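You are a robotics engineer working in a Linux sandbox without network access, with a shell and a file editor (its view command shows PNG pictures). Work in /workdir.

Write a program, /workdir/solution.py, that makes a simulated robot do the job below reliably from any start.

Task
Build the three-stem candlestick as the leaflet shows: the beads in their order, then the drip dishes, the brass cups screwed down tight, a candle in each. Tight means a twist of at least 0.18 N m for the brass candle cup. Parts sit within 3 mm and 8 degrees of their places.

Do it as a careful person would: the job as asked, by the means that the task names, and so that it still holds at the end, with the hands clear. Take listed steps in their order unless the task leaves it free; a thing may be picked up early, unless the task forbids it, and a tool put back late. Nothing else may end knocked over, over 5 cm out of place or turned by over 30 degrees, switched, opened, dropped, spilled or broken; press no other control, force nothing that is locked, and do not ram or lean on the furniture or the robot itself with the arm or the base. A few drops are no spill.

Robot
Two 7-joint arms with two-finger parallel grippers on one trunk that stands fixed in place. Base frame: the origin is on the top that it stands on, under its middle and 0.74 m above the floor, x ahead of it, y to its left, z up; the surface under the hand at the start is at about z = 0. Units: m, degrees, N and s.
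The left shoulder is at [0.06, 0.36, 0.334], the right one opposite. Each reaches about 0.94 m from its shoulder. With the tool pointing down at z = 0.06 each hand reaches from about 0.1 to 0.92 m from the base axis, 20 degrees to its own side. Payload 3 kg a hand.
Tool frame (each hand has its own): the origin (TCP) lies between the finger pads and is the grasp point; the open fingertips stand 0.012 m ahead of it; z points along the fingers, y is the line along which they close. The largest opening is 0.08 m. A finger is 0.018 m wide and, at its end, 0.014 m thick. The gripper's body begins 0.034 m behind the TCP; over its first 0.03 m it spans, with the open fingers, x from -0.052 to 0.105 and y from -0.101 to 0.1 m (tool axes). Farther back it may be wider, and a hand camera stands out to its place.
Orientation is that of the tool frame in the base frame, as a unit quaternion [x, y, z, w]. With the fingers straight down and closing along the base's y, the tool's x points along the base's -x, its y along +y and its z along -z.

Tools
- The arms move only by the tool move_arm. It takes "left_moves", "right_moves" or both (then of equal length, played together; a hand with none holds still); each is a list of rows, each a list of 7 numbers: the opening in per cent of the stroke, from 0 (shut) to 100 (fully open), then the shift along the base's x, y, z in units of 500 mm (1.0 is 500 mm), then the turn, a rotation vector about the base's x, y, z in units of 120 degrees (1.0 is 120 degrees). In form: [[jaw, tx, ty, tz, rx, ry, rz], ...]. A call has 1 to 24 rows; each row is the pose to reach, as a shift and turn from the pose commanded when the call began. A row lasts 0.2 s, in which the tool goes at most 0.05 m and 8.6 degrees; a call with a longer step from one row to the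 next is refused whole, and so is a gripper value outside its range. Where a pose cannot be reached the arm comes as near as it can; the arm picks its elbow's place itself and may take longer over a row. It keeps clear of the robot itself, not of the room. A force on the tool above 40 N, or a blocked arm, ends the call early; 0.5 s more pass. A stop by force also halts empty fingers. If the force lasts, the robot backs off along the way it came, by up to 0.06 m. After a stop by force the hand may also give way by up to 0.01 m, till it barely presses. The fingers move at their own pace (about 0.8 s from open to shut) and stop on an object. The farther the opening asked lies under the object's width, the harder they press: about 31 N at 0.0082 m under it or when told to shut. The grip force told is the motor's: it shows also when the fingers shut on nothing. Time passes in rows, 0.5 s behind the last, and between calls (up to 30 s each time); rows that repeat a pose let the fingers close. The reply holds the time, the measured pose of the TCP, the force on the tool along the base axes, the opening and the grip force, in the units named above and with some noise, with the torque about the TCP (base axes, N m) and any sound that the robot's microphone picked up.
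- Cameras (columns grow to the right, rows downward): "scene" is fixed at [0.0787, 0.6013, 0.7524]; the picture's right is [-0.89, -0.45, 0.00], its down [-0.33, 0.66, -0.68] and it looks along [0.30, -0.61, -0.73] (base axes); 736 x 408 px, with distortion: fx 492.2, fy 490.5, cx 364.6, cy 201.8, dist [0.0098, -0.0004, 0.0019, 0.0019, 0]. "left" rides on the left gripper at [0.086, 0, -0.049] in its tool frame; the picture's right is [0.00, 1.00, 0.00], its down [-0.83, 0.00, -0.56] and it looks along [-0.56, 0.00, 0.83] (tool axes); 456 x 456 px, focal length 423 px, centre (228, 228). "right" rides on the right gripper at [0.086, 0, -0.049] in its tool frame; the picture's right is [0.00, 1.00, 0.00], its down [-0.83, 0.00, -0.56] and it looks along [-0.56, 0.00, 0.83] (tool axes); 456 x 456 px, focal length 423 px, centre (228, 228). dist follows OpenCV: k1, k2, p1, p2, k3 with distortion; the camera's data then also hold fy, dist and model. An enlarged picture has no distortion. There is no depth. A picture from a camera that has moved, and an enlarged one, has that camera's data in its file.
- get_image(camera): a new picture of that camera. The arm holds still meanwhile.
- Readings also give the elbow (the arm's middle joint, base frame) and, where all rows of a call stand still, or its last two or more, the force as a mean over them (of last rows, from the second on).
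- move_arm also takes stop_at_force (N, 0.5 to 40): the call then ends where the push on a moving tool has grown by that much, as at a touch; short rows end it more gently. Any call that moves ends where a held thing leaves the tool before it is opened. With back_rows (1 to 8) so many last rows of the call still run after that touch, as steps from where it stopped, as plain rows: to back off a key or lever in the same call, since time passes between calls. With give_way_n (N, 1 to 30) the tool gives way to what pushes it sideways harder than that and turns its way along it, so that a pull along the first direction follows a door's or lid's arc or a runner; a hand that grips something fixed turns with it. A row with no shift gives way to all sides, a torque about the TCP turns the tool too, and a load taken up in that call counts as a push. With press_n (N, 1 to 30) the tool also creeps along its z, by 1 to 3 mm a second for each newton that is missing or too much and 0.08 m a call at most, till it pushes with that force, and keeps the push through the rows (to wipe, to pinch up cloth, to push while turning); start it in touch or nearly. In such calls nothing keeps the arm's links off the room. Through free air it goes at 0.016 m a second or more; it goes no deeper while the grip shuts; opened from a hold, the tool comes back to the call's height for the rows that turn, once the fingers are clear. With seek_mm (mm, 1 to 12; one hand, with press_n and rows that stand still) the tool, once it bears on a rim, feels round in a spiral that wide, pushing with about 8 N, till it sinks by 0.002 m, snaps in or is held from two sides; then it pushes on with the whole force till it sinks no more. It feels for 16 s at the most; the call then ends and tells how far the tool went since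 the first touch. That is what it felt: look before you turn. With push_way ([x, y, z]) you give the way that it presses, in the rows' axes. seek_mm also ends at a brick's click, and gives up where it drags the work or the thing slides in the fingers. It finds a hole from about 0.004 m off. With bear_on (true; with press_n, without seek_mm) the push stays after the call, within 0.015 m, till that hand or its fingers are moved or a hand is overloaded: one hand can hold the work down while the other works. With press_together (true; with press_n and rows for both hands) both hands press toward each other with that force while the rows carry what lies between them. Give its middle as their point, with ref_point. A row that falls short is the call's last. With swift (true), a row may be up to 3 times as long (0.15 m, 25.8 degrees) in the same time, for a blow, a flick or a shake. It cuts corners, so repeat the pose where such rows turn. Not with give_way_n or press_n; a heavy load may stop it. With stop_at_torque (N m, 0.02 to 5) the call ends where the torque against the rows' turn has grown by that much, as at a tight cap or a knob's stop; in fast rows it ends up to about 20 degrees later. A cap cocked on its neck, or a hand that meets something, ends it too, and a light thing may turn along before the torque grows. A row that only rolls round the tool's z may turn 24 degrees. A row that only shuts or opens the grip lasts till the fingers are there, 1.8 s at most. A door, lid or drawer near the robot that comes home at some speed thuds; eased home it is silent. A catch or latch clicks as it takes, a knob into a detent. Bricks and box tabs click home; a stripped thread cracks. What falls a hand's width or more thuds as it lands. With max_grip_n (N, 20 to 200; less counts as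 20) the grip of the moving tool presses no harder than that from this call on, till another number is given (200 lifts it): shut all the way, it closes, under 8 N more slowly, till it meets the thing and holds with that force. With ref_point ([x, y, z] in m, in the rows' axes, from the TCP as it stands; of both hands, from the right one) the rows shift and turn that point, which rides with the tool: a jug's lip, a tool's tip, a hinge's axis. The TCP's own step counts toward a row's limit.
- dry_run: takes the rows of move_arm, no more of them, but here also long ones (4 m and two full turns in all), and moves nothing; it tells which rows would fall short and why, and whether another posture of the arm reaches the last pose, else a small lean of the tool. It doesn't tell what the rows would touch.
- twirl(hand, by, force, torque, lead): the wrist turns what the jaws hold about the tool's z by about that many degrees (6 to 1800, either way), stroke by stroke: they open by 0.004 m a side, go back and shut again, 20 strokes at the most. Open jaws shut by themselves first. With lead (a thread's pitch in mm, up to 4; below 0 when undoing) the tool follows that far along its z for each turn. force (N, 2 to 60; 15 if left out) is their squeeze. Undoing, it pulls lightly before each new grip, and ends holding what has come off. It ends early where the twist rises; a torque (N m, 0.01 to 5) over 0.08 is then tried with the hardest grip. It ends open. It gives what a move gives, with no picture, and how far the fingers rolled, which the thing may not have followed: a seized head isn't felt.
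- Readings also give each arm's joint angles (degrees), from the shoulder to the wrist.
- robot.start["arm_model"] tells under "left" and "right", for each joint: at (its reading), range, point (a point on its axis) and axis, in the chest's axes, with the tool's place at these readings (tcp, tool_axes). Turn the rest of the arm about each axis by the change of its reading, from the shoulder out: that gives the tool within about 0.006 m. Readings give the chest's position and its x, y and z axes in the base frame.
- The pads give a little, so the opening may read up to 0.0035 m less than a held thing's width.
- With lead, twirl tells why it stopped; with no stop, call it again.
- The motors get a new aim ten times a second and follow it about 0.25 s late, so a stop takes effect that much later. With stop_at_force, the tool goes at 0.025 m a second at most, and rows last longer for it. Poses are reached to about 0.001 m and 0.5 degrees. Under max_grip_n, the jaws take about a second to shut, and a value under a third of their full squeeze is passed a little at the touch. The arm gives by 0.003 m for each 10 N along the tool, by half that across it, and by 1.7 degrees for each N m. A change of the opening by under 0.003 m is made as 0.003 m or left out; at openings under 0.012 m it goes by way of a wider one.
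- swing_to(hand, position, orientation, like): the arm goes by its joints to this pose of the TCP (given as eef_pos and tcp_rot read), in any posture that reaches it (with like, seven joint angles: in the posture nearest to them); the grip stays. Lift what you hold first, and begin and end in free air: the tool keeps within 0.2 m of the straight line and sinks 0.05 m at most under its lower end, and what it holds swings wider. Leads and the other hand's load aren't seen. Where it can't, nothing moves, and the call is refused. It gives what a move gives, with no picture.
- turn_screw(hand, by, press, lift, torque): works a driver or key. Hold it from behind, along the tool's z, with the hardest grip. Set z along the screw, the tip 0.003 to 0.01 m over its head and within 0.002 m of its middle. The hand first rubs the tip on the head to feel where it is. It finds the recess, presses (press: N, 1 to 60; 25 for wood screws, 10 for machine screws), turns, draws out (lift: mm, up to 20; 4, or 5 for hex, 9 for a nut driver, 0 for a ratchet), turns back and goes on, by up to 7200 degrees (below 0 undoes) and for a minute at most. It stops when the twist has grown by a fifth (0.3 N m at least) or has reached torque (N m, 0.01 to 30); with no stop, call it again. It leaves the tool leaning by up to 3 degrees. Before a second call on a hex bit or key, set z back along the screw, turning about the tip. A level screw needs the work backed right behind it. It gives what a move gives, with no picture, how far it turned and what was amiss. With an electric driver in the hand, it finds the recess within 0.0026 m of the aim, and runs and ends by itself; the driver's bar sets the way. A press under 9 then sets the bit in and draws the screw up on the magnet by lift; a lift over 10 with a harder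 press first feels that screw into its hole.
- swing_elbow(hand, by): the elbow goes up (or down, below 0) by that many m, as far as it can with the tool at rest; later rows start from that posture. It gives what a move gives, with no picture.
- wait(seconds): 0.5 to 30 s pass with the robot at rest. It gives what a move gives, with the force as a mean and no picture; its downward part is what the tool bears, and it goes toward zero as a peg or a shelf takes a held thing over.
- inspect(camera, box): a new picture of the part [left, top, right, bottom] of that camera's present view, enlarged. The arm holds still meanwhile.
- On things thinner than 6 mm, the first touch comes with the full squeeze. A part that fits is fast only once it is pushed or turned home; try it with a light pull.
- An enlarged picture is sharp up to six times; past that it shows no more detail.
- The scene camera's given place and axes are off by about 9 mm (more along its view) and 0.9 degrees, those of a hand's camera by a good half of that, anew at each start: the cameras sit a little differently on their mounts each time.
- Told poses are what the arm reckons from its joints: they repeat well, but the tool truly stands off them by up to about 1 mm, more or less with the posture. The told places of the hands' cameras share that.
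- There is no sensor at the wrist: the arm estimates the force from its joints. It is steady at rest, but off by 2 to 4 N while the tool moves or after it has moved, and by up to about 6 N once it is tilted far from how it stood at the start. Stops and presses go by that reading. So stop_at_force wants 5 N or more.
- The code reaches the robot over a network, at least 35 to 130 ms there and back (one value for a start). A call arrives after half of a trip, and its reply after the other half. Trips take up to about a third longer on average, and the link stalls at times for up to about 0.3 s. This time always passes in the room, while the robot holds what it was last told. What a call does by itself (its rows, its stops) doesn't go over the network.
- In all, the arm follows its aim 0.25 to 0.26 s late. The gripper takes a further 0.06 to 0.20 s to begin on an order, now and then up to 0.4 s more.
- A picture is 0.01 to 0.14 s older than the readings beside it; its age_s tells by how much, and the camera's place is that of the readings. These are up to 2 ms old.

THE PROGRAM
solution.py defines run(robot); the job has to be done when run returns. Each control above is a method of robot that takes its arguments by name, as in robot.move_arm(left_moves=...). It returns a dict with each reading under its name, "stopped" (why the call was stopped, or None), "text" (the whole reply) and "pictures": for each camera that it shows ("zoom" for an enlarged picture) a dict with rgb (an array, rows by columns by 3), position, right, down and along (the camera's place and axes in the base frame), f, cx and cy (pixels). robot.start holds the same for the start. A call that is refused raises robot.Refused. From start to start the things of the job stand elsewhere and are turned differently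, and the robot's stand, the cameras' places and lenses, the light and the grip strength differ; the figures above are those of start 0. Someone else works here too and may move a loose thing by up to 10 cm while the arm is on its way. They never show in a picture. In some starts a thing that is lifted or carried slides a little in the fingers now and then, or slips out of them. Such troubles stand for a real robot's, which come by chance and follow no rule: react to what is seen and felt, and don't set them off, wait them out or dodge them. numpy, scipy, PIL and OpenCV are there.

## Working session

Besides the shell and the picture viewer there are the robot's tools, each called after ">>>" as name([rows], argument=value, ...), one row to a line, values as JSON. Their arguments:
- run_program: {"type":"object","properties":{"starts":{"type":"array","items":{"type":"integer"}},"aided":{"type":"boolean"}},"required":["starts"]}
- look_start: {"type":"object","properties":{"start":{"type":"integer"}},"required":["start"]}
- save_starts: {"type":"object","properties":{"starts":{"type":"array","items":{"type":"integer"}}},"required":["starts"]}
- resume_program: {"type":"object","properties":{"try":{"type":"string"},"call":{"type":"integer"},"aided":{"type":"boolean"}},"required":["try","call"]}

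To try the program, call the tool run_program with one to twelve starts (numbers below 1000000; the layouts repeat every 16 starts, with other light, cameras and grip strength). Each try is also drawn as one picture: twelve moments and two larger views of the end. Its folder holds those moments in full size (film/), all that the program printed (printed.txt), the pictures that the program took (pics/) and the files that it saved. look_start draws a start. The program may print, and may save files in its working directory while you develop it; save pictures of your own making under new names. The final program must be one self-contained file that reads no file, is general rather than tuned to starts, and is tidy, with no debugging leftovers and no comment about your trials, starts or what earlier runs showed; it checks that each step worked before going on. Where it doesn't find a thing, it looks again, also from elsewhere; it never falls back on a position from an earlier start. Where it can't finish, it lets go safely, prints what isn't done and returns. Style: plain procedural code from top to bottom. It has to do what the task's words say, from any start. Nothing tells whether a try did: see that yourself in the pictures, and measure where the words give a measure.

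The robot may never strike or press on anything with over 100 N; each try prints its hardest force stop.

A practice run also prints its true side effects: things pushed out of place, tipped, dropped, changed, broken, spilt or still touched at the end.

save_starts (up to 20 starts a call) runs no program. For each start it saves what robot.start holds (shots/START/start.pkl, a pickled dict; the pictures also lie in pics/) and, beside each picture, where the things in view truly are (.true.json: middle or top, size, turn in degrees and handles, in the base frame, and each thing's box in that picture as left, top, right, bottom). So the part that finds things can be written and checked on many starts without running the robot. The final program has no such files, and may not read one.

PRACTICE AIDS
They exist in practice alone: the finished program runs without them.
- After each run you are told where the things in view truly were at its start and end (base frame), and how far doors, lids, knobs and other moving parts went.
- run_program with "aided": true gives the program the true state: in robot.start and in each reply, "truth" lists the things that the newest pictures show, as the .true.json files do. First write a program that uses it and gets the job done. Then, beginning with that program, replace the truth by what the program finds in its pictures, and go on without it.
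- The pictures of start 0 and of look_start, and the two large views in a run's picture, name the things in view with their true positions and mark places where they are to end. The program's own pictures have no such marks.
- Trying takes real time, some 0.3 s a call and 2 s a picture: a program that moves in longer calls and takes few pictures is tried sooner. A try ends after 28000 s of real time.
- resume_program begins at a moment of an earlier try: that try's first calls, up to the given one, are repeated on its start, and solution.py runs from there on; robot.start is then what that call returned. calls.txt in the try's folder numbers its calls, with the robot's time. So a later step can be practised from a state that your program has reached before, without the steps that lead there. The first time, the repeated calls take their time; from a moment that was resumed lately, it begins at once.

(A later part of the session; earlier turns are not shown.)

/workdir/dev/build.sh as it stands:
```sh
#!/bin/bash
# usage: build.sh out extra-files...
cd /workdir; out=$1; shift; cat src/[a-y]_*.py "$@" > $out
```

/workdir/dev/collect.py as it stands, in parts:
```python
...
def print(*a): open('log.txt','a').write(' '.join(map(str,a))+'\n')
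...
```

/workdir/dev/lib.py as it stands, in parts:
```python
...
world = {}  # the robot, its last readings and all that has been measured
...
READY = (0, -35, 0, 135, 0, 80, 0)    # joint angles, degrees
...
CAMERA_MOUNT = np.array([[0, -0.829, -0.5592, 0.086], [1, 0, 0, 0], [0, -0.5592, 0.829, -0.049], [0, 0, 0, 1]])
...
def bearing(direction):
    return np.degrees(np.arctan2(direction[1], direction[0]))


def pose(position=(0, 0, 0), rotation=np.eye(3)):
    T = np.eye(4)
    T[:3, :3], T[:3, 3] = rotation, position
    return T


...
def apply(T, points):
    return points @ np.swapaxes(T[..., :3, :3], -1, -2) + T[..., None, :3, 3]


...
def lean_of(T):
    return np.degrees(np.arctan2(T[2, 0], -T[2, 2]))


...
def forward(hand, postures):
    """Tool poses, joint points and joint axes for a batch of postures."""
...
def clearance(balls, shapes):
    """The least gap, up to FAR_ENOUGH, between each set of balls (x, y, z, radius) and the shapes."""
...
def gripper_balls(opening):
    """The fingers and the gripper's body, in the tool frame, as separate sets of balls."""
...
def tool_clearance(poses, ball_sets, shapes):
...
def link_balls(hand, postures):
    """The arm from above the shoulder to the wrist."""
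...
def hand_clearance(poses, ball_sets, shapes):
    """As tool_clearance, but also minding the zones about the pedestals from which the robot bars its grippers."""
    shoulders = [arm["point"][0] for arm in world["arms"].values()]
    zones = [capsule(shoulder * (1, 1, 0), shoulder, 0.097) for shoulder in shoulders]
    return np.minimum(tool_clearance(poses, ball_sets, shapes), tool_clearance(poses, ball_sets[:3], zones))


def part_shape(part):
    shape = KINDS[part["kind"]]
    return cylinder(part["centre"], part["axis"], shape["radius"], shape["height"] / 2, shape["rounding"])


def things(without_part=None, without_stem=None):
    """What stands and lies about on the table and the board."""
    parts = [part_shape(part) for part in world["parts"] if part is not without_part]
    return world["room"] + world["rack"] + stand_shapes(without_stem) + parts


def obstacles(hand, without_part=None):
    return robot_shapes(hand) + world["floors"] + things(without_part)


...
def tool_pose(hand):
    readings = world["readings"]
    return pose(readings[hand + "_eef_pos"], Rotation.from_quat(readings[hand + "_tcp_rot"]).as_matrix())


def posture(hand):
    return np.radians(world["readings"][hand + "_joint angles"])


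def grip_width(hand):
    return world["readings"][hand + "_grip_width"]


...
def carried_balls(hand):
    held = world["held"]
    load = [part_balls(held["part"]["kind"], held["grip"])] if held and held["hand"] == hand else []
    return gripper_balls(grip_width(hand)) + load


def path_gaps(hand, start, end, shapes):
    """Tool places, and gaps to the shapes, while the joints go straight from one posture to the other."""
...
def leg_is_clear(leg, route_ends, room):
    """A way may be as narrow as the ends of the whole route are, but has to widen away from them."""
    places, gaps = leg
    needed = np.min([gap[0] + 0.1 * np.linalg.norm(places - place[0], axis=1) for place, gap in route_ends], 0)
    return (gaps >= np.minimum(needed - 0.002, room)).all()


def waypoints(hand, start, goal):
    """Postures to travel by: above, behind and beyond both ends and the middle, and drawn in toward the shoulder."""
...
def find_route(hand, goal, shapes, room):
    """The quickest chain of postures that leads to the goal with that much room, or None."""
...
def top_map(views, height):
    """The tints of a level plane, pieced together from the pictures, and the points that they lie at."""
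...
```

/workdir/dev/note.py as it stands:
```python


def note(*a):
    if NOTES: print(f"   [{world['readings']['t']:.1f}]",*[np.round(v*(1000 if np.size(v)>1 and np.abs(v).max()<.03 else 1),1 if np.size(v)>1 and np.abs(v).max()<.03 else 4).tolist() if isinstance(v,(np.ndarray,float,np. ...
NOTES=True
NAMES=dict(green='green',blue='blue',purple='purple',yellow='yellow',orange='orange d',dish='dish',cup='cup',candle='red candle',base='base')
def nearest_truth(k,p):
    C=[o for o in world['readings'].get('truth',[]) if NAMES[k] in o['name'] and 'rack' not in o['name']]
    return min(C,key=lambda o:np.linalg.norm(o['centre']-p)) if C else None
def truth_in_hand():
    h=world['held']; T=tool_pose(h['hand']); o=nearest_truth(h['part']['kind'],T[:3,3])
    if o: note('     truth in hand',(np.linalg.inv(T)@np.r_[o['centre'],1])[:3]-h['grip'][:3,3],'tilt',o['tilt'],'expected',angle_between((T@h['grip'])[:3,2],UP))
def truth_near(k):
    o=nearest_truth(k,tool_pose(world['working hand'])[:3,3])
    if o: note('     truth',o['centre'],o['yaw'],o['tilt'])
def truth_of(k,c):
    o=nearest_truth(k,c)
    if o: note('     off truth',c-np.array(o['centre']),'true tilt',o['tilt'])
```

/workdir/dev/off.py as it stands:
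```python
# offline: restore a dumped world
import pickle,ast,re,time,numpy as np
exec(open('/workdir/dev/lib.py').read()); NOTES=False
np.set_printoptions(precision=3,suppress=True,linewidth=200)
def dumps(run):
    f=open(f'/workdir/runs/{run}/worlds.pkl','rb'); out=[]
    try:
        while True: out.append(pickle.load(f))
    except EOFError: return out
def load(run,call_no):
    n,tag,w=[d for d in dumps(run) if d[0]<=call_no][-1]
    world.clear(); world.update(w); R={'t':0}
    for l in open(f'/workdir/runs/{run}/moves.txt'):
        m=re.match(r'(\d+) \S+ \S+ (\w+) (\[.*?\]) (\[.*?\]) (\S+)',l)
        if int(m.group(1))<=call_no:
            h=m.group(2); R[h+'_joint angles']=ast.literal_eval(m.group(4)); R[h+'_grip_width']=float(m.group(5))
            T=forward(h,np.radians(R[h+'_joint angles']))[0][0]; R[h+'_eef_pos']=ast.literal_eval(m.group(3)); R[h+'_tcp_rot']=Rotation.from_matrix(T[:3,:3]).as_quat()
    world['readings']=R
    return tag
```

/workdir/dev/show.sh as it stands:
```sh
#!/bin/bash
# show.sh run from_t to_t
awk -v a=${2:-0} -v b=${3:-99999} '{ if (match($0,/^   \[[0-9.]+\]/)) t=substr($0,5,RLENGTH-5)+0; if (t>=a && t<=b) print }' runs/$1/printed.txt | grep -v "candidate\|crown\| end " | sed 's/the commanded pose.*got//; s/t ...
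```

```bash
cd /workdir && dev/build.sh dev/lib.py dev/note.py && cat > dev/u1.py <<'E'
exec(open('/workdir/dev/off.py').read())
print(load('037_start13',1005))
hand='left'; held=world['held']; part,grip=held['part'],held['grip']
print(world['tried']['left'].__len__())
for T in world['tried']['left']: print(T[:3,3],lean_of(T),bearing(T[:3,0]))
shapes=obstacles(hand,part)
q0=posture(hand); print(np.degrees(q0), path_gaps(hand,q0,q0,shapes))
print('hand',hand_clearance(forward(hand,q0)[0],carried_balls(hand),shapes),'links',clearance(link_balls(hand,q0[None]),shapes))
print(np.degrees(world['arms'][hand]['range']))
world['tried']['left']=[]
t=time.time()
nodes=waypoints(hand,q0,np.radians(READY))
ends=[path_gaps(hand,q,q,shapes) for q in nodes[:2]]
for q in nodes:
    g=path_gaps(hand,q,q,shapes); l=path_gaps(hand,q0,q,shapes)
    print(np.degrees(q).round(0),g[0][0],g[1][0].round(3),'leg',l[1].min().round(3),leg_is_clear(l,ends,.02),leg_is_clear(l,ends,.008))
print(find_route(hand,np.radians(READY),shapes,.02),find_route(hand,np.radians(READY),shapes,.008),time.time()-t)
E
python3 dev/u1.py; awk '$1>=985 && $1<=997' runs/037_start13/moves.txt
```

```text
('recover', 'cup', 0)
9
[0.087 0.114 0.018] 8.0 -88.00000000000001
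[0.48  0.279 0.018] 8.0 -121.14419741757057
[0.48  0.279 0.018] 8.0 -121.14419741757052
[ 0.36  -0.282  0.03 ] 8.0 138.85580258242945
[ 0.36  -0.222  0.03 ] 8.0 138.85580258242945
[ 0.361 -0.282  0.03 ] 8.0 178.85580258242948
[0.401 0.278 0.03 ] 8.0 178.85580258242948
[ 0.361 -0.282  0.03 ] 8.0 178.85580258242948
[ 0.36  -0.283  0.03 ] 8.0 118.85580258242946
[  55.1    8.4   10.8  163.3 -134.9   -1.7  -67.3] (array([[0.087, 0.12 , 0.057],
       [0.087, 0.12 , 0.057],
       [0.087, 0.12 , 0.057],
       [0.087, 0.12 , 0.057]]), array([0.03, 0.03, 0.03, 0.03]))
hand [0.03] links [0.03]
[[-164.  164.]
 [ -99.   99.]
 [-164.  164.]
 [   6.  174.]
 [-164.  164.]
 [ -33.  179.]
 [-209.  119.]]
[  55.    8.   11.  163. -135.   -2.  -67.] [0.087 0.12  0.057] 0.03 leg 0.03 True True
[  0. -35.   0. 135.   0.  80.   0.] [0.427 0.36  0.448] 0.03 leg -0.008 False False
[ 28. -17.   5. 149. -63.  41. -39.] [0.485 0.156 0.302] 0.03 leg -0.003 False False
[ -0. -35.  -0. 130.  -0.  84.   0.] [0.427 0.36  0.478] 0.03 leg -0.008 False False
[ 29. -21.   5. 147. -57.  44. -46.] [0.485 0.156 0.342] 0.03 leg 0.0 False False
[ -0. -33.  -0. 124.  -0.  90.   0.] [0.427 0.36  0.518] 0.03 leg -0.009 False False
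[ 30. -26.   6. 143. -50.  49. -55.] [0.485 0.156 0.402] 0.03 leg 0.008 False False
[ -0. -31.   0. 112.  -0.  98.   0.] [0.427 0.36  0.578] 0.03 leg -0.009 False False
[ 32. -29.   5. 134. -43.  59. -65.] [0.485 0.156 0.492] 0.03 leg 0.007 False False
[ -0. -23.   0.  92.  -0. 112.   0.] [0.427 0.36  0.668] 0.03 leg -0.009 False False
[  37.  -10.   37.  162. -156.  -20.  -36.] [0.086 0.131 0.137] -0.005 leg -0.005 False False
[ 33. -24.   9. 151. -54.  48. -42.] [0.435 0.132 0.329] 0.03 leg 0.007 False False
[ -0. -33.  -0. 122.  -0.  91.  -0.] [0.427 0.36  0.528] 0.03 leg -0.009 False False
[ 28. -11.   5. 141. -62.  42. -41.] [0.521 0.139 0.312] 0.03 leg -0.009 False False
[ -0. -27.   0. 123.  -0.  84.   0.] [0.467 0.36  0.488] 0.03 leg -0.009 False False
[ 29.  -6.   4. 128. -55.  46. -51.] [0.575 0.113 0.372] 0.03 leg -0.009 False False
[ -0. -15.   0. 103.  -0.  92.   0.] [0.527 0.36  0.548] -0.012 leg -0.028 False False
[ 26.  -9.   3. 140. -64.  39. -43.] [0.545 0.156 0.312] 0.03 leg -0.009 False False
[ -0. -24.   0. 120.  -0.  83.   0.] [0.487 0.36  0.488] 0.029 leg -0.009 False False
[ 25.  -1.  -0. 123. -56.  41. -57.] [0.635 0.156 0.372] -0.015 leg -0.015 False False
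[-0. -6.  0. 94. -0. 92.  0.] [0.577 0.36  0.548] -0.062 leg -0.071 False False
[ 66. -35.   0. 135.   0.  80. -67.] [0.21  0.025 0.448] 0.03 leg -0.014 False False
[ 66. -25.   0. 155.   0.  50. -67.] [0.214 0.016 0.265] 0.03 leg -0.016 False False
[ 66.  -5.   0. 140.   0.  45. -67.] [ 0.253 -0.071  0.236] 0.03 leg -0.017 False False
[ 33. -35.   0. 135.   0.  80. -34.] [0.368 0.16  0.448] 0.03 leg 0.003 False False
[ 33. -25.   0. 155.   0.  50. -34.] [0.376 0.155 0.265] 0.03 leg 0.002 False False
[ 33.  -5.   0. 140.   0.  45. -34.] [0.457 0.103 0.236] 0.03 leg -0.009 False False
[  0. -35.   0. 135.   0.  80.   0.] [0.427 0.36  0.448] 0.03 leg -0.008 False False
[  0. -25.   0. 155.   0.  50.   0.] [0.436 0.36  0.265] 0.03 leg -0.009 False False
[  0.  -5.   0. 140.   0.  45.   0.] [0.533 0.36  0.236] 0.03 leg -0.015 False False
None None 2.539407968521118
986 1572.5 swing_to right [0.3591, 0.0202, 0.2591] [48.7, -5.4, 3.1, 136.5, 0.6, 48.9, -168.5] 0.0648 [-1.1, 1.0, 0.3] None
990 1585.8 swing_to right [0.4264, -0.3603, 0.4477] [0.8, -35.1, -0.6, 135.1, -0.3, 79.9, -114.4] 0.0648 [0.3, 0.6, 1.2] None
991 1589.4 move_arm right [0.17, -0.3605, 0.7897] [0.9, -80.0, 0.0, 120.0, -0.7, 79.9, -113.8] 0.0648 [0.0, 1.3, 1.4] None
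992 1592.9 move_arm left [0.4275, 0.3599, 0.4487] [1.0, -34.8, -0.9, 134.7, -0.4, 80.3, -113.4] 0.065 [-0.5, -0.8, -0.4] None
993 1593.9 move_arm left [0.4272, 0.3603, 0.448] [1.1, -34.8, -1.0, 134.8, -0.4, 80.2, -113.9] 0.039 [-0.6, -1.0, -1.1] None
994 1597.0 swing_to left [0.4352, 0.1272, 0.3305] [33.0, -24.1, 9.7, 150.8, -54.9, 47.7, -97.5] 0.039 [0.4, -1.7, -1.1] None
995 1600.3 swing_to left [0.1463, 0.1195, 0.0977] [67.6, 3.4, -6.1, 156.6, -162.4, -13.2, -43.1] 0.039 [-0.3, -1.1, -0.7] None
996 1601.7 swing_to left [0.0865, 0.1199, 0.0571] [54.4, 8.5, 12.2, 163.0, -137.2, -1.4, -64.4] 0.039 [-0.7, -1.0, -1.1] None
997 1602.5 move_arm left [0.0872, 0.1192, 0.0584] [54.5, 8.5, 11.6, 162.7, -137.1, -2.2, -64.9] 0.039 [-0.4, -1.2, -0.4] None
```

```bash
cd /workdir && cat > dev/u2.py <<'E'
exec(open('/workdir/dev/off.py').read())
load('037_start13',1005)
import glob
def agility(hand,q):
    T,points,axes=forward(hand,q)
    J=np.concatenate([np.cross(axes,T[:,None,:3,3]-points),0.3*axes],2)
    return np.linalg.svd(J,compute_uv=False)[:,-1]
for run in ['037_start13','037_start0','037_start3','036_start1']:
    rows=[]
    for l in open(f'runs/{run}/moves.txt'):
        m=re.match(r'(\d+) \S+ \S+ (\w+) (\[.*?\]) (\[.*?\]) (\S+)',l)
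        q=np.radians(ast.literal_eval(m.group(4))); p=ast.literal_eval(m.group(3))
        if p[2]<.3: rows.append((agility(m.group(2),q)[0],m.group(1),m.group(2),p,np.degrees(q).round(0).tolist()))
    a=np.array([r[0] for r in rows]); print(run,np.percentile(a,[0,2,5,10,25,50,75]))
    for r in sorted(rows)[:14]: print('  ',round(r[0],3),*r[1:])
E
python3 dev/u2.py
```

```text
037_start13 [0.009 0.028 0.038 0.054 0.086 0.115 0.131]
   0.009 1007 left [0.086, 0.1195, 0.104] [163.0, 2.0, -85.0, 159.0, -165.0, -14.0, -25.0]
   0.02 997 left [0.0872, 0.1192, 0.0584] [54.0, 8.0, 12.0, 163.0, -137.0, -2.0, -65.0]
   0.02 1005 left [0.0859, 0.1202, 0.0574] [55.0, 8.0, 11.0, 163.0, -135.0, -2.0, -67.0]
   0.022 996 left [0.0865, 0.1199, 0.0571] [54.0, 8.0, 12.0, 163.0, -137.0, -1.0, -64.0]
   0.023 995 left [0.1463, 0.1195, 0.0977] [68.0, 3.0, -6.0, 157.0, -162.0, -13.0, -43.0]
   0.025 1002 left [0.0863, 0.1196, 0.0524] [52.0, 10.0, 15.0, 162.0, -140.0, -1.0, -62.0]
   0.028 906 left [0.2192, 0.0894, 0.0634] [45.0, 4.0, 12.0, 170.0, -7.0, 6.0, -85.0]
   0.028 900 left [0.2202, 0.0899, 0.0689] [45.0, 2.0, 13.0, 170.0, -6.0, 7.0, -87.0]
   0.029 909 left [0.2197, 0.0898, 0.0681] [43.0, 3.0, 15.0, 170.0, -5.0, 7.0, -87.0]
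   0.029 901 left [0.2195, 0.0905, 0.0681] [45.0, 3.0, 14.0, 170.0, -4.0, 7.0, -88.0]
   0.031 333 left [0.3253, 0.1901, 0.0683] [36.0, 3.0, -3.0, 170.0, 1.0, 7.0, -38.0]
   0.031 645 right [0.4597, -0.2916, 0.0834] [-46.0, 17.0, 41.0, 159.0, -40.0, -3.0, -11.0]
   0.033 327 left [0.3249, 0.1902, 0.0722] [36.0, 2.0, -3.0, 170.0, 1.0, 8.0, -38.0]
   0.033 328 left [0.3251, 0.1901, 0.0723] [36.0, 2.0, -3.0, 170.0, 1.0, 8.0, -38.0]
037_start0 [0.031 0.054 0.065 0.091 0.11  0.123 0.136]
   0.031 379 right [0.3649, -0.2904, 0.0712] [9.0, 2.0, 3.0, 171.0, -2.0, 7.0, -145.0]
   0.033 385 right [0.3668, -0.2893, 0.066] [9.0, 3.0, 4.0, 170.0, -0.0, 7.0, -147.0]
   0.033 380 right [0.3658, -0.2902, 0.0721] [9.0, 1.0, 4.0, 171.0, 1.0, 8.0, -148.0]
   0.033 388 right [0.367, -0.2897, 0.0716] [7.0, 2.0, 5.0, 170.0, -2.0, 8.0, -145.0]
   0.042 387 right [0.3676, -0.2899, 0.0311] [13.0, 13.0, -2.0, 168.0, -7.0, -1.0, -142.0]
   0.042 386 right [0.3676, -0.2898, 0.0312] [12.0, 13.0, -1.0, 168.0, -7.0, -1.0, -142.0]
   0.052 478 left [0.2746, 0.0479, 0.0638] [43.0, 10.0, 10.0, 159.0, -7.0, 11.0, 31.0]
   0.054 473 left [0.274, 0.0501, 0.0684] [43.0, 9.0, 10.0, 159.0, -8.0, 12.0, 31.0]
   0.055 472 left [0.2745, 0.0488, 0.0683] [43.0, 9.0, 10.0, 159.0, -8.0, 12.0, 31.0]
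   0.055 481 left [0.2736, 0.0491, 0.0688] [44.0, 9.0, 10.0, 159.0, -7.0, 12.0, 31.0]
   0.056 283 right [0.3527, 0.0358, 0.1714] [55.0, 3.0, -1.0, 149.0, 7.0, 14.0, -12.0]
   0.056 287 right [0.3527, 0.0359, 0.1714] [55.0, 3.0, -1.0, 149.0, 7.0, 14.0, -12.0]
   0.057 267 right [0.4345, 0.3183, 0.0339] [60.0, 67.0, 2.0, 55.0, -2.0, 59.0, -5.0]
   0.057 266 right [0.4345, 0.3183, 0.0338] [60.0, 67.0, 2.0, 55.0, -2.0, 59.0, -6.0]
037_start3 [0.015 0.053 0.061 0.084 0.102 0.119 0.133]
   0.015 170 left [0.4131, -0.3639, 0.1527] [62.0, 69.0, 5.0, 34.0, -4.0, 77.0, 65.0]
   0.018 196 left [0.5553, -0.2681, 0.213] [49.0, 64.0, 7.0, 36.0, -6.0, 81.0, -147.0]
   0.033 197 left [0.555, -0.2681, 0.1434] [49.0, 65.0, 7.0, 43.0, -7.0, 72.0, -146.0]
   0.034 117 right [0.154, 0.0748, 0.1255] [85.0, 5.0, -11.0, 155.0, -28.0, 6.0, 42.0]
   0.049 665 right [0.4354, 0.1801, 0.0592] [45.0, 67.0, 8.0, 52.0, 12.0, 96.0, 28.0]
   0.051 671 right [0.4344, 0.1801, 0.0586] [45.0, 67.0, 8.0, 53.0, 11.0, 96.0, 28.0]
   0.052 121 right [0.214, 0.0758, 0.1668] [79.0, -1.0, -10.0, 154.0, -12.0, 12.0, 20.0]
   0.052 166 left [0.4271, -0.3377, 0.152] [53.0, 60.0, 18.0, 53.0, -17.0, 69.0, 8.0]
   0.052 536 right [0.2696, -0.0507, 0.0632] [47.0, 10.0, 7.0, 160.0, -6.0, 11.0, 21.0]
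   0.052 666 right [0.434, 0.1797, 0.0602] [45.0, 66.0, 8.0, 54.0, 12.0, 95.0, 28.0]
   0.053 539 right [0.2699, -0.0506, 0.0683] [46.0, 8.0, 8.0, 160.0, -6.0, 12.0, 20.0]
   0.053 531 right [0.2691, -0.0495, 0.0688] [46.0, 8.0, 8.0, 160.0, -6.0, 12.0, 20.0]
   0.054 530 right [0.2704, -0.0492, 0.0688] [46.0, 8.0, 8.0, 160.0, -6.0, 12.0, 20.0]
   0.057 537 right [0.2699, -0.05, 0.0281] [50.0, 17.0, 3.0, 158.0, -10.0, 5.0, 24.0]Traceback (most recent call last):
  File "/workdir/dev/u2.py", line 10, in <module>
    for l in open(f'runs/{run}/moves.txt'):
             ~~~~^^^^^^^^^^^^^^^^^^^^^^^^^
FileNotFoundError: [Errno 2] No such file or directory: 'runs/036_start1/moves.txt'
```

```bash
cd /workdir && for r in 037_start0 037_start3; do echo "## $r"; grep -A12 "put on cup" runs/$r/printed.txt | grep -v "crown\|off truth" | cut -c1-220; done | head -120
```

```text
## 037_start0
   [800.4] put on cup [-0.5, 0.0, 2.7] 0.008
   [800.4]      truth [0.385, -0.09, 0.136] -39.0 0
   [868.7] twirl [0.3841, -0.0906, 0.1447] fingers rolled: 960.0
strokes: 6
   [868.7]      truth [0.385, -0.09, 0.132] -74.0 0
   [906.6] twirl [0.3836, -0.0909, 0.1437] fingers rolled: 311.0
strokes: 4
stopped: the twist at the wrist rose to the torque asked for
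   [906.6]      truth [0.384, -0.09, 0.131] -59.0 0
   [918.2] seated cup [0.1, -0.7, -0.4] 2.5055 0.648
--
   [993.0] put on cup [0.1, 0.2, 3.2] 0.008
   [993.0]      truth [0.384, 0.09, 0.136] 50.0 0
   [1064.7] twirl [0.3839, 0.0904, 0.1408] fingers rolled: 980.0
strokes: 6
   [1064.7]      truth [0.384, 0.09, 0.132] -11.0 0
   [1103.0] twirl [0.3839, 0.0904, 0.1405] fingers rolled: 312.0
strokes: 4
stopped: the twist at the wrist rose to the torque asked for
   [1103.0]      truth [0.384, 0.09, 0.131] 38.0 0
   [1114.0] seated cup [0.5, -0.2, 0.8] 0.5517 0.6512
--
   [1248.8] put on cup [-0.6, 0.3, 2.4] 0.008
   [1248.8]      truth [0.384, 0.0, 0.155] -34.0 0
   [1316.7] twirl [0.3839, -0.0008, 0.1611] fingers rolled: 920.0
strokes: 6
   [1316.7]      truth [0.384, 0.0, 0.151] -34.0 0
   [1376.3] twirl [0.3836, 0.0001, 0.1588] fingers rolled: 544.0
strokes: 6
stopped: the twist at the wrist rose to the torque asked for
   [1376.3]      truth [0.385, 0.0, 0.149] 138.0 0
   [1387.1] seated cup [0.0, 0.0, 0.2] 0.4022 0.8406
## 037_start3
   [986.8] put on cup [-0.3, 0.3, 3.4] 0.008
   [986.8]      truth [0.385, -0.14, 0.136] 171.0 0
   [1053.8] twirl [0.3844, -0.1399, 0.1441] fingers rolled: 930.0
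strokes: 6
   [1053.8]      truth [0.384, -0.14, 0.132] 159.0 0
   [1101.6] twirl [0.384, -0.1403, 0.1429] fingers rolled: 363.0
strokes: 5
stopped: the twist at the wrist rose to the torque asked for
   [1101.6]      truth [0.384, -0.14, 0.131] 149.0 0
   [1112.4] seated cup [0.7, -1.4, -0.3] 4.5697 0.6801
--
   [1185.5] put on cup [0.0, 0.2, 2.8] 0.008
   [1185.5]      truth [0.385, 0.04, 0.136] -42.0 0
   [1253.1] twirl [0.3845, 0.0399, 0.1422] fingers rolled: 900.0
strokes: 6
   [1253.1]      truth [0.384, 0.04, 0.132] -24.0 0
   [1301.8] twirl [0.3846, 0.0404, 0.1413] fingers rolled: 389.0
strokes: 5
stopped: the twist at the wrist rose to the torque asked for
   [1301.8]      truth [0.384, 0.04, 0.131] -60.0 0
   [1312.7] seated cup [0.5, 2.4, -3.4] 5.1817 0.5914
--
   [1654.1] put on cup [0.2, 0.3, 3.0] 0.008
   [1654.1]      truth [0.38, 0.042, 0.136] 3.0 0
   [1722.5] twirl [0.3806, 0.0412, 0.143] fingers rolled: 960.0
strokes: 6
   [1722.5]      truth [0.38, 0.042, 0.132] -41.0 0
   [1760.9] twirl [0.3803, 0.0414, 0.1415] fingers rolled: 312.0
strokes: 4
stopped: the twist at the wrist rose to the torque asked for
   [1760.9]      truth [0.38, 0.042, 0.131] -17.0 0
   [1772.1] seated cup [0.0, -0.2, 0.4] 1.1052 0.5478
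--
   [1875.8] put on cup [0.0, 0.6, 2.4] 0.008
   [1875.8]      truth [0.382, -0.048, 0.155] -166.0 0
   [1944.6] twirl [0.3826, -0.049, 0.1628] fingers rolled: 890.0
strokes: 6
   [1944.6]      truth [0.382, -0.048, 0.151] -134.0 0
   [2005.3] twirl [0.3824, -0.0482, 0.1598] fingers rolled: 569.0
strokes: 6
stopped: the twist at the wrist rose to the torque asked for
   [2005.3]      truth [0.382, -0.048, 0.149] -4.0 0
   [2015.8] seated cup [-0.4, 0.2, -1.1] 1.9753 0.8281
```

```bash
cd /workdir && dev/show.sh 037_start13 700 1300 | grep -v "off truth\|dry run" | head -80
```

```text
   [723.3] study right cup [0.0438, 0.2477, 0.0134] [-0.2467, -0.9691, 0.0] 0.2934 False
   [728.1] study right cup [0.0435, 0.2479, 0.0134] [-0.1869, -0.9824, 0.0] 0.3471 False
   [753.4] study left cup [0.0436, 0.2479, 0.0134] [-0.1837, -0.983, 0.0] 0.435 False
   [761.7] study left cup [0.0435, 0.2479, 0.0134] [-0.1881, -0.9821, 0.0] 0.3744 False
   [773.2] study left cup [0.0436, 0.248, 0.0134] [-0.1867, -0.9824, 0.0] 0.3651 False
   [784.5] plan yellow [0.475, -0.2778, 0.015] [-0.9996, 0.0274, 0.0] left 74.0 0.553 3.0534 None
   [801.0] last look yellow [-0.0, 0.2, -0.0] 1.0097 0.8627
yellow for stem 2: stopped while reaching for a part: stopped in row 13 (left hand): FORCE; 
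   [805.4] == recover yellow 1 call 539
   [877.6] == advance yellow 1 call 587
   [899.4] study left yellow [0.4749, -0.2779, 0.015] [-0.9995, 0.0325, 0.0] 0.8597 False
   [908.0] study left yellow [0.4749, -0.2778, 0.015] [-0.9996, 0.0287, 0.0] 0.82 True
   [926.6] study right cup [0.0438, 0.2477, 0.0134] [-0.2395, -0.9709, 0.0] 0.2986 False
   [932.2] study right cup [0.0435, 0.2478, 0.0134] [-0.1899, -0.9818, 0.0] 0.3475 False
   [956.0] study left cup [0.0436, 0.248, 0.0134] [-0.1848, -0.9828, 0.0] 0.4365 False
   [965.4] study left cup [0.0436, 0.248, 0.0134] [-0.1876, -0.9822, 0.0] 0.3882 False
   [977.4] study left cup [0.0436, 0.248, 0.0134] [-0.1931, -0.9812, 0.0] 0.3653 False
   [989.1] plan yellow [0.4749, -0.2778, 0.015] [-0.9996, 0.0287, 0.0] right 74.0 0.715 3.8039 None
   [1015.6] last look yellow [-0.1, 0.0, -0.0] 1.0623 0.8091
yellow for stem 2: stopped while reaching for a part: stopped in row 11 (right hand): FORCE; 
   [1019.7] == recover yellow 1 call 643
   [1095.8] == advance yellow 1 call 693
   [1123.0] study right cup [0.0436, 0.248, 0.0134] [0.1694, 0.9855, -0.0] 0.3465 False
   [1128.3] study right cup [0.0435, 0.2479, 0.0134] [-0.1843, -0.9829, 0.0] 0.3197 False
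   [1134.0] study right cup [0.0436, 0.248, 0.0134] [-0.1904, -0.9817, 0.0] 0.3561 False
   [1159.4] study left yellow [0.475, -0.278, 0.015] [0.9997, -0.0226, 0.0] 0.8066 False
   [1167.9] study left yellow [0.4749, -0.2778, 0.015] [-0.9997, 0.0246, 0.0] 0.8012 True
   [1179.1] study left cup [0.0435, 0.248, 0.0134] [-0.1786, -0.9839, 0.0] 0.452 False
   [1187.8] study left cup [0.0435, 0.2479, 0.0134] [-0.1898, -0.9818, 0.0] 0.3936 False
   [1199.0] study left cup [0.0435, 0.248, 0.0134] [-0.1907, -0.9816, 0.0] 0.3814 False
   [1210.7] plan yellow [0.4749, -0.2778, 0.015] [-0.9997, 0.0246, 0.0] left 98.0 0.1635 3.7577 None
   [1226.8] last look yellow [0.4, 0.1, -0.0] 0.6898 0.8362
   [1232.2] grip 0.0289 [-0.2, 1.4, 0.8]
   [1232.2]      truth in hand [-0.9, 0.2, -0.1] tilt 90 expected 89.9646
   [1239.9]      truth in hand [-1.0, -0.7, 0.3] tilt 93 expected 89.9477
   [1244.8] set down None [0.5, -0.4, 0.0]
   [1245.8] NEWPOS 762 yellow drum bead [0.36, -0.281, 0.027] 98.0 90
   [1247.2] == advance yellow 1 call 763
   [1249.8] study left yellow [0.3598, -0.281, 0.027] [-0.9924, -0.1228, 0.0] 0.944 False
   [1256.7] study left yellow [0.3598, -0.2808, 0.027] [-0.9923, -0.1239, 0.0] 0.8721 True
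   [1256.7] plan yellow [0.3598, -0.2808, 0.027] [-0.9923, -0.1239, 0.0] right 70.0 0.0 3.039 None
   [1277.7] last look yellow [-0.0, -0.2, -0.0] 1.1518 0.9658
   [1283.3] grip 0.0289 [-0.1, -0.3, -0.1]
   [1283.3]      truth in hand [0.2, 0.2, -0.1] tilt 90 expected 90.0892
   [1292.1]      truth in hand [0.1, 0.4, 0.3] tilt 170 expected 9.9131
   [1296.8] set down None [0.6, 0.5, -0.3]
   [1297.8] NEWPOS 792 yellow drum bead [0.363, -0.284, 0.027] -169.0 180
   [1299.3] == advance yellow 1 call 793
```

```bash
cd /workdir && awk '($1>=528 && $1<=541) || ($1>=634 && $1<=645)' runs/037_start13/moves.txt | cut -c1-200; grep -n "board" shots/13/*.true.json | head -3; python3 - <<'E'
import json,glob
for f in glob.glob('/workdir/shots/13/**/*.true.json',recursive=True)[:1]:
    for o in (lambda d: d if isinstance(d,list) else d.get('things',d))(json.load(open(f))): print(o)
E
cat > dev/u3.py <<'E'
exec(open('/workdir/dev/off.py').read())
for c,hand in((539,'left'),(643,'right')):
    load('037_start13',c)
    print(world['floors'][1])
    T=tool_pose(hand); print(T, grip_width(hand))
    part=[p for p in world['parts'] if p['kind']=='yellow'][0]
    for i,b in enumerate(gripper_balls(grip_width(hand))):
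        print(i,'floors',[tool_clearance(T[None],[b],[f]) for f in world['floors']],'part',tool_clearance(T[None],[b],[part_shape(part)]),'room',tool_clearance(T[None],[b],world['room']),'things',tool_clearance(T[None],[b],things(part)))
    print('links',clearance(link_balls(hand,posture(hand)[None]),obstacles(hand)))
    print([ (p['kind'],p['centre']) for p in world['parts'] if np.linalg.norm(p['centre']-part['centre'])<.2])
E
python3 dev/u3.py
```

```text
530 791.9 move_arm left [0.0825, 0.1791, 0.1157] [35.1, 0.3, 37.7, 161.1, 10.8, 70.3, 4.5] 0.0505 [-0.9, -3.0, 0.0] None
531 795.6 move_arm left [0.2264, 0.0223, 0.2651] [31.9, -29.4, 32.5, 154.5, 19.1, 52.2, 35.7] 0.0505 [-0.8, 0.1, -0.4] None
532 799.0 swing_to left [0.4613, -0.2867, 0.0574] [72.0, 62.0, -16.9, 64.9, -1.2, 55.9, 96.5] 0.0505 [-0.5, 0.0, -0.5] None
533 799.8 move_arm left [0.4611, -0.2866, 0.0576] [72.0, 61.9, -16.9, 65.1, -1.2, 55.8, 96.5] 0.0505 [-0.3, 0.0, -0.3] None
538 802.2 move_arm left [0.4627, -0.2853, 0.0542] [72.0, 62.0, -17.0, 65.8, -1.5, 54.7, 96.3] 0.0505 [-0.8, -0.1, 0.6] None
539 805.4 move_arm left [0.4689, -0.281, 0.0262] [71.0, 65.2, -16.6, 64.0, -1.3, 53.3, 96.3] 0.0505 [-1.2, -0.3, 1.0] stopped in row 13 (left hand): the force on the tool changed by as much as was ask
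541 809.2 move_arm left [0.455, -0.2893, 0.0838] [72.9, 58.9, -17.0, 66.8, -1.9, 57.0, 96.6] 0.0505 [-0.1, 0.6, -0.9] None
634 1008.8 move_arm right [0.4268, -0.3605, 0.4484] [0.0, -35.2, 0.0, 135.1, -0.2, 79.9, 28.5] 0.0521 [-0.8, 0.6, 1.2] None
635 1011.5 swing_to right [0.4365, -0.3606, 0.2647] [-0.3, -24.9, 0.3, 154.9, 0.0, 50.1, 28.4] 0.0521 [0.8, 0.9, 1.5] None
636 1013.6 swing_to right [0.4656, -0.2872, 0.0582] [-26.0, 19.7, 22.3, 156.7, -38.7, -7.1, -10.7] 0.0521 [-0.2, -0.3, 1.3] None
637 1014.5 move_arm right [0.4667, -0.2855, 0.0571] [-27.9, 20.5, 24.1, 156.3, -39.0, -6.9, -10.7] 0.0521 [-0.5, 0.5, 0.3] None
642 1016.9 move_arm right [0.4668, -0.2853, 0.0537] [-23.3, 20.5, 20.0, 156.3, -38.3, -8.0, -10.7] 0.0521 [-0.9, 0.8, 1.0] None
643 1019.7 move_arm right [0.4728, -0.2793, 0.0259] [-12.5, 26.1, 10.7, 153.6, -35.0, -12.7, -12.3] 0.0519 [-1.5, 0.1, 2.1] stopped in row 11 (right hand): the force on the tool changed by as much as 
645 1023.5 move_arm right [0.4597, -0.2916, 0.0834] [-46.5, 16.6, 41.3, 159.0, -40.4, -2.7, -10.8] 0.0521 [0.3, 0.5, 0.5] None
{'name': 'green barrel bead', 'centre': [0.4, 0.27, 0.029], 'size': [0.036, 0.036, 0.034], 'yaw': -90.0, 'tilt': 0, 'foot_top_z': [0.012, 0.046], 'box': [225, 224, 240, 239]}
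{'name': 'blue round bead', 'centre': [0.296, -0.183, 0.028], 'size': [0.042, 0.042, 0.032], 'yaw': 147.0, 'tilt': 0, 'foot_top_z': [0.012, 0.044], 'box': [391, 184, 406, 199]}
{'name': 'drip dish', 'centre': [0.22, 0.09, 0.02], 'size': [0.054, 0.054, 0.016], 'yaw': -90.0, 'tilt': 0, 'foot_top_z': [0.012, 0.028], 'box': [312, 249, 333, 270]}
{'name': 'purple spindle bead', 'centre': [0.325, 0.19, 0.028], 'size': [0.044, 0.044, 0.032], 'yaw': -90.0, 'tilt': 0, 'foot_top_z': [0.012, 0.044], 'box': [263, 234, 280, 251]}
{'name': 'yellow drum bead', 'centre': [0.475, -0.278, 0.015], 'size': [0.03, 0.03, 0.03], 'yaw': -91.0, 'tilt': 90, 'foot_top_z': [-0.003, 0.032], 'box': [390, 125, 403, 138]}
{'name': 'orange disc bead', 'centre': [0.325, 0.27, 0.023], 'size': [0.05, 0.05, 0.022], 'yaw': -90.0, 'tilt': 0, 'foot_top_z': [0.012, 0.034], 'box': [234, 247, 253, 266]}
{'name': 'drip dish', 'centre': [0.158, 0.006, 0.017], 'size': [0.054, 0.054, 0.016], 'yaw': 106.0, 'tilt': 34, 'foot_top_z': [-0.009, 0.043], 'box': [352, 257, 373, 278]}
{'name': 'green barrel bead', 'centre': [0.417, -0.045, 0.029], 'size': [0.036, 0.036, 0.034], 'yaw': 64.0, 'tilt': 0, 'foot_top_z': [0.012, 0.046], 'box': [329, 170, 342, 185]}
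{'name': 'blue round bead', 'centre': [0.421, 0.092, 0.028], 'size': [0.042, 0.042, 0.032], 'yaw': -64.0, 'tilt': 0, 'foot_top_z': [0.012, 0.044], 'box': [283, 190, 297, 204]}
{'name': 'drip dish', 'centre': [0.131, -0.147, 0.008], 'size': [0.054, 0.054, 0.016], 'yaw': 140.0, 'tilt': 0, 'foot_top_z': [0.0, 0.016], 'box': [407, 240, 427, 260]}
{'name': 'red candle', 'centre': [0.23, -0.175, 0.053], 'size': [0.02, 0.02, 0.082], 'yaw': -90.0, 'tilt': 0, 'foot_top_z': [0.012, 0.094], 'box': [404, 202, 414, 216]}
{'name': 'red candle', 'centre': [0.23, -0.225, 0.053], 'size': [0.02, 0.02, 0.082], 'yaw': -90.0, 'tilt': 0, 'foot_top_z': [0.012, 0.094], 'box': [420, 194, 430, 208]}
{'name': 'red candle', 'centre': [0.23, -0.275, 0.053], 'size': [0.02, 0.02, 0.082], 'yaw': -90.0, 'tilt': 0, 'foot_top_z': [0.012, 0.094], 'box': [435, 186, 446, 200]}
{'name': 'brass candle cup', 'centre': [0.087, 0.114, 0.014], 'size': [0.028, 0.028, 0.034], 'yaw': 3.0, 'tilt': 90, 'foot_top_z': [-0.003, 0.031], 'box': [329, 303, 345, 320]}
{'name': 'brass candle cup', 'centre': [0.044, 0.248, 0.014], 'size': [0.028, 0.028, 0.034], 'yaw': 168.0, 'tilt': 90, 'foot_top_z': [-0.005, 0.033], 'box': [287, 346, 304, 362]}
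{'name': 'brass candle cup', 'centre': [0.271, 0.267, 0.026], 'size': [0.028, 0.028, 0.034], 'yaw': -160.0, 'tilt': 90, 'foot_top_z': [0.012, 0.04], 'box': [244, 266, 259, 283]}
{'pose': array([[ 1.   ,  0.   ,  0.   ,  0.3  ],
       [ 0.   ,  1.   ,  0.   , -0.002],
       [ 0.   ,  0.   ,  1.   ,  0.   ],
       [ 0.   ,  0.   ,  0.   ,  1.   ]]), 'half': array([0.14 , 0.32 , 0.012]), 'rounding': 0.0}
[[-0.816 -0.528  0.236  0.469]
 [-0.507  0.85   0.146 -0.281]
 [-0.278 -0.001 -0.961  0.026]
 [ 0.     0.     0.     1.   ]] 0.0505
0 floors [array([0.011]), array([0.003])] part [0.004] room [0.017] things [0.017]
1 floors [array([0.03]), array([0.03])] part [0.025] room [0.03] things [0.03]
2 floors [array([0.03]), array([0.025])] part [0.03] room [0.02] things [0.02]
3 floors [array([0.03]), array([0.03])] part [0.03] room [0.03] things [0.03]
links [0.03]
[('yellow', array([ 0.475, -0.278,  0.015]))]
{'pose': array([[ 1.   ,  0.   ,  0.   ,  0.3  ],
       [ 0.   ,  1.   ,  0.   , -0.002],
       [ 0.   ,  0.   ,  1.   ,  0.   ],
       [ 0.   ,  0.   ,  0.   ,  1.   ]]), 'half': array([0.14 , 0.32 , 0.012]), 'rounding': 0.0}
[[-0.69  -0.695  0.202  0.473]
 [-0.667  0.719  0.195 -0.279]
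 [-0.281  0.    -0.96   0.026]
 [ 0.     0.     0.     1.   ]] 0.0519
0 floors [array([0.011]), array([0.])] part [0.004] room [0.018] things [0.018]
1 floors [array([0.03]), array([0.03])] part [0.024] room [0.03] things [0.03]
2 floors [array([0.03]), array([0.03])] part [0.03] room [0.017] things [0.017]
3 floors [array([0.03]), array([0.03])] part [0.03] room [0.03] things [0.03]
links [0.03]
[('yellow', array([ 0.475, -0.278,  0.015]))]grep: shots/13/*.true.json: No such file or directory
```

```bash
cd /workdir && cat > dev/u4.py <<'E'
exec(open('/workdir/dev/off.py').read())
import glob,os
for f in sorted(glob.glob('runs/*/worlds.pkl')):
    run=f.split('/')[1]; d=dumps(run)
    if d: w=d[0][2]; print(run,w['floors'][1]['pose'][:2,3],round(bearing(w['floors'][1]['pose'][:,0]),1),'stand',w['stand'][:2,3],round(bearing(w['stand'][:,0]),1))
E
python3 dev/u4.py; ls shots/13 shots/13/pics; python3 - <<'E'
import json,glob
for s in range(16):
  for f in glob.glob(f'/workdir/shots/{s}/**/*.true.json',recursive=True):
    d=json.load(open(f)); d=d if isinstance(d,list) else d.get('things',d)
    for o in d:
        if any(k in o['name'] for k in('board','base','leaflet','rack')): print(s,o['name'],o['centre'],o['size'],o['yaw'])
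E
```

```text
033_start0 [ 0.346 -0.002] 0.0 stand [0.384 0.   ] 0.3
033_start2 [0.35 0.  ] 0.0 stand [0.385 0.001] 0.1
033_start3 [ 0.35 -0.05] 0.0 stand [ 0.385 -0.05 ] 0.1
033_start5 [ 0.352 -0.05 ] 0.0 stand [ 0.386 -0.05 ] -0.1
037_start0 [ 0.346 -0.002] 0.0 stand [0.384 0.   ] 0.2
037_start13 [ 0.3   -0.002] 0.0 stand [ 0.335 -0.   ] -0.2
037_start3 [ 0.348 -0.05 ] 0.0 stand [ 0.385 -0.05 ] -0.1
shots/13:
pics
start.pkl

shots/13/pics:
000_left.json
000_left.png
000_left.true.json
000_right.json
000_right.png
000_right.true.json
000_scene.json
000_scene.png
000_scene.true.json
```

```bash
cd /workdir && cat dev/data.py; grep -rh "board" shots/*/pics/*.true.json start0 2>/dev/null | head -3; python3 - <<'E'
import json,glob
seen=set()
for f in sorted(glob.glob('/workdir/shots/*/pics/*.true.json')+glob.glob('/workdir/start0/**/*.true.json',recursive=True)):
    d=json.load(open(f)); d=d if isinstance(d,list) else d.get('things',d)
    for o in d:
        if not any(k in o['name'] for k in('bead','dish','cup','red candle')): print(f.split('/')[3],o['name'],o['centre'],o['size'],o['yaw'])
E
ls runs/037_start0 runs/037_start0/pics | head -30
```

```text
import pickle,cv2,glob,numpy as np
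RUNS=sorted(glob.glob('/workdir/runs/018*/data.pkl')+glob.glob('/workdir/runs/019*/data.pkl'))
def load(f):
    D=pickle.load(open(f,'rb'))
    for e in D['data']: e['rgb']=cv2.imdecode(e['rgb'],1)
    D['name']=f.split('/')[-2]
    return D
bgr=lambda v: v['rgb'][...,::-1].copy()
def draw(g,view,name,c,a,im=None,col=(0,0,255)):
    im=bgr(view) if im is None else im
    P,N,W=g['edge_points'](g['KINDS'][name],np.array([c]),np.array([a]),g['camera_pose'](view)[:3,3])
    uv=g['project'](view,P[0]); ok=g['in_sight'](view,uv)
    for p,w,o in zip(uv,W[0],ok):
        if w>0: cv2.circle(im,tuple(int(v) for v in (p*8).round()),14,col if o else (255,255,0),-1,cv2.LINE_AA,3)
    return im
def groups(D):
    G={}
    for e in D['data']:
        if e['tag']=='part': G.setdefault((e['hand'],tuple(e['centre'])),[]).append(e)
    return list(G.values())
def sphere(n):
    i=np.arange(n)+.5; z=1-2*i/n; a=i*2.399963; return np.c_[np.sqrt(1-z*z)*np.cos(a),np.sqrt(1-z*z)*np.sin(a),z]
runs/037_start0:
calls.txt
film
film.png
moves.txt
pics
printed.txt
solution.py
worlds.pkl

runs/037_start0/pics:
000_left.json
000_left.png
000_right.json
000_right.png
000_scene.json
000_scene.png
006_left.json
006_left.png
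007_zoom.json
007_zoom.png
008_zoom.json
008_zoom.png
009_zoom.json
009_zoom.png
013_left.json
013_left.png
016_left.json
016_left.png
020_left.json
```

```bash
cd /workdir && cat > dev/u5.py <<'E'
exec(open('/workdir/dev/off.py').read())
import json,glob
def views_of(run,n=7):
    out=[]
    for f in sorted(glob.glob(f'runs/{run}/pics/*_left.json'))[1:n]:
        d=json.load(open(f)); rgb=cv2.imread(f[:-4]+'png')[...,::-1]
        R=Rotation.from_matrix(np.column_stack([d['right'],d['down'],d['along']])).as_matrix()
        T=pose(d['position'],R)
        out.append({'hand':'left','rgb':rgb,'told':T,'f':d['f'],'middle':np.array([d['cx'],d['cy']])-.5,'tool':T@np.linalg.inv(CAMERA_MOUNT),'opening':.08})
    return out
ims=[]
for run in ('037_start0','037_start13'):
    load(run,400)
    V=views_of(run)[1:]
    print([v['told'][:3,3] for v in V])
    tint,pts=top_map(V,.012)
    im=np.clip(np.exp(tint[...,1])-8,0,255).astype(np.uint8); im=cv2.cvtColor(cv2.resize(im,None,fx=2,fy=2),cv2.COLOR_GRAY2BGR)
    B=world['floors'][1]['pose']
    c=apply(B,np.array([(a*.14,b*.32,0) for a,b in((1,1),(1,-1),(-1,-1),(-1,1))]))
    cv2.polylines(im,[np.int32(np.c_[(c[:,1]+.65)*1000,c[:,0]*1000])],True,(0,0,255),1)
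    ims.append(im[120:600,250:1050])
    for y in(-.29,-.13,.13,.29):
        p=tint[:,int((y+.65)/.002)-4:int((y+.65)/.002)+4,1].mean(1); g=np.diff(p)
        print(run,y,'near edge',(np.argmin(g[60:130])+60.5)*.002,'far',(np.argmax(g[200:270])+200.5)*.002)
cv2.imwrite('view/board.png',np.vstack(ims))
E
python3 dev/u5.py
```

```text
[array([ 0.379, -0.001,  0.53 ]), array([ 0.399, -0.261,  0.53 ]), array([ 0.012, -0.121,  0.51 ]), array([0.012, 0.219, 0.51 ]), array([0.399, 0.259, 0.53 ])]
037_start0 -0.29 near edge 0.20700000000000002 far 0.491
037_start0 -0.13 near edge 0.20700000000000002 far 0.527
037_start0 0.13 near edge 0.209 far 0.527
037_start0 0.29 near edge 0.195 far 0.493
[array([ 0.379, -0.   ,  0.531]), array([ 0.399, -0.26 ,  0.531]), array([ 0.011, -0.12 ,  0.509]), array([0.011, 0.22 , 0.509]), array([0.398, 0.26 , 0.53 ])]
037_start13 -0.29 near edge 0.243 far 0.459
037_start13 -0.13 near edge 0.155 far 0.527
037_start13 0.13 near edge 0.159 far 0.47100000000000003
037_start13 0.29 near edge 0.161 far 0.443
```

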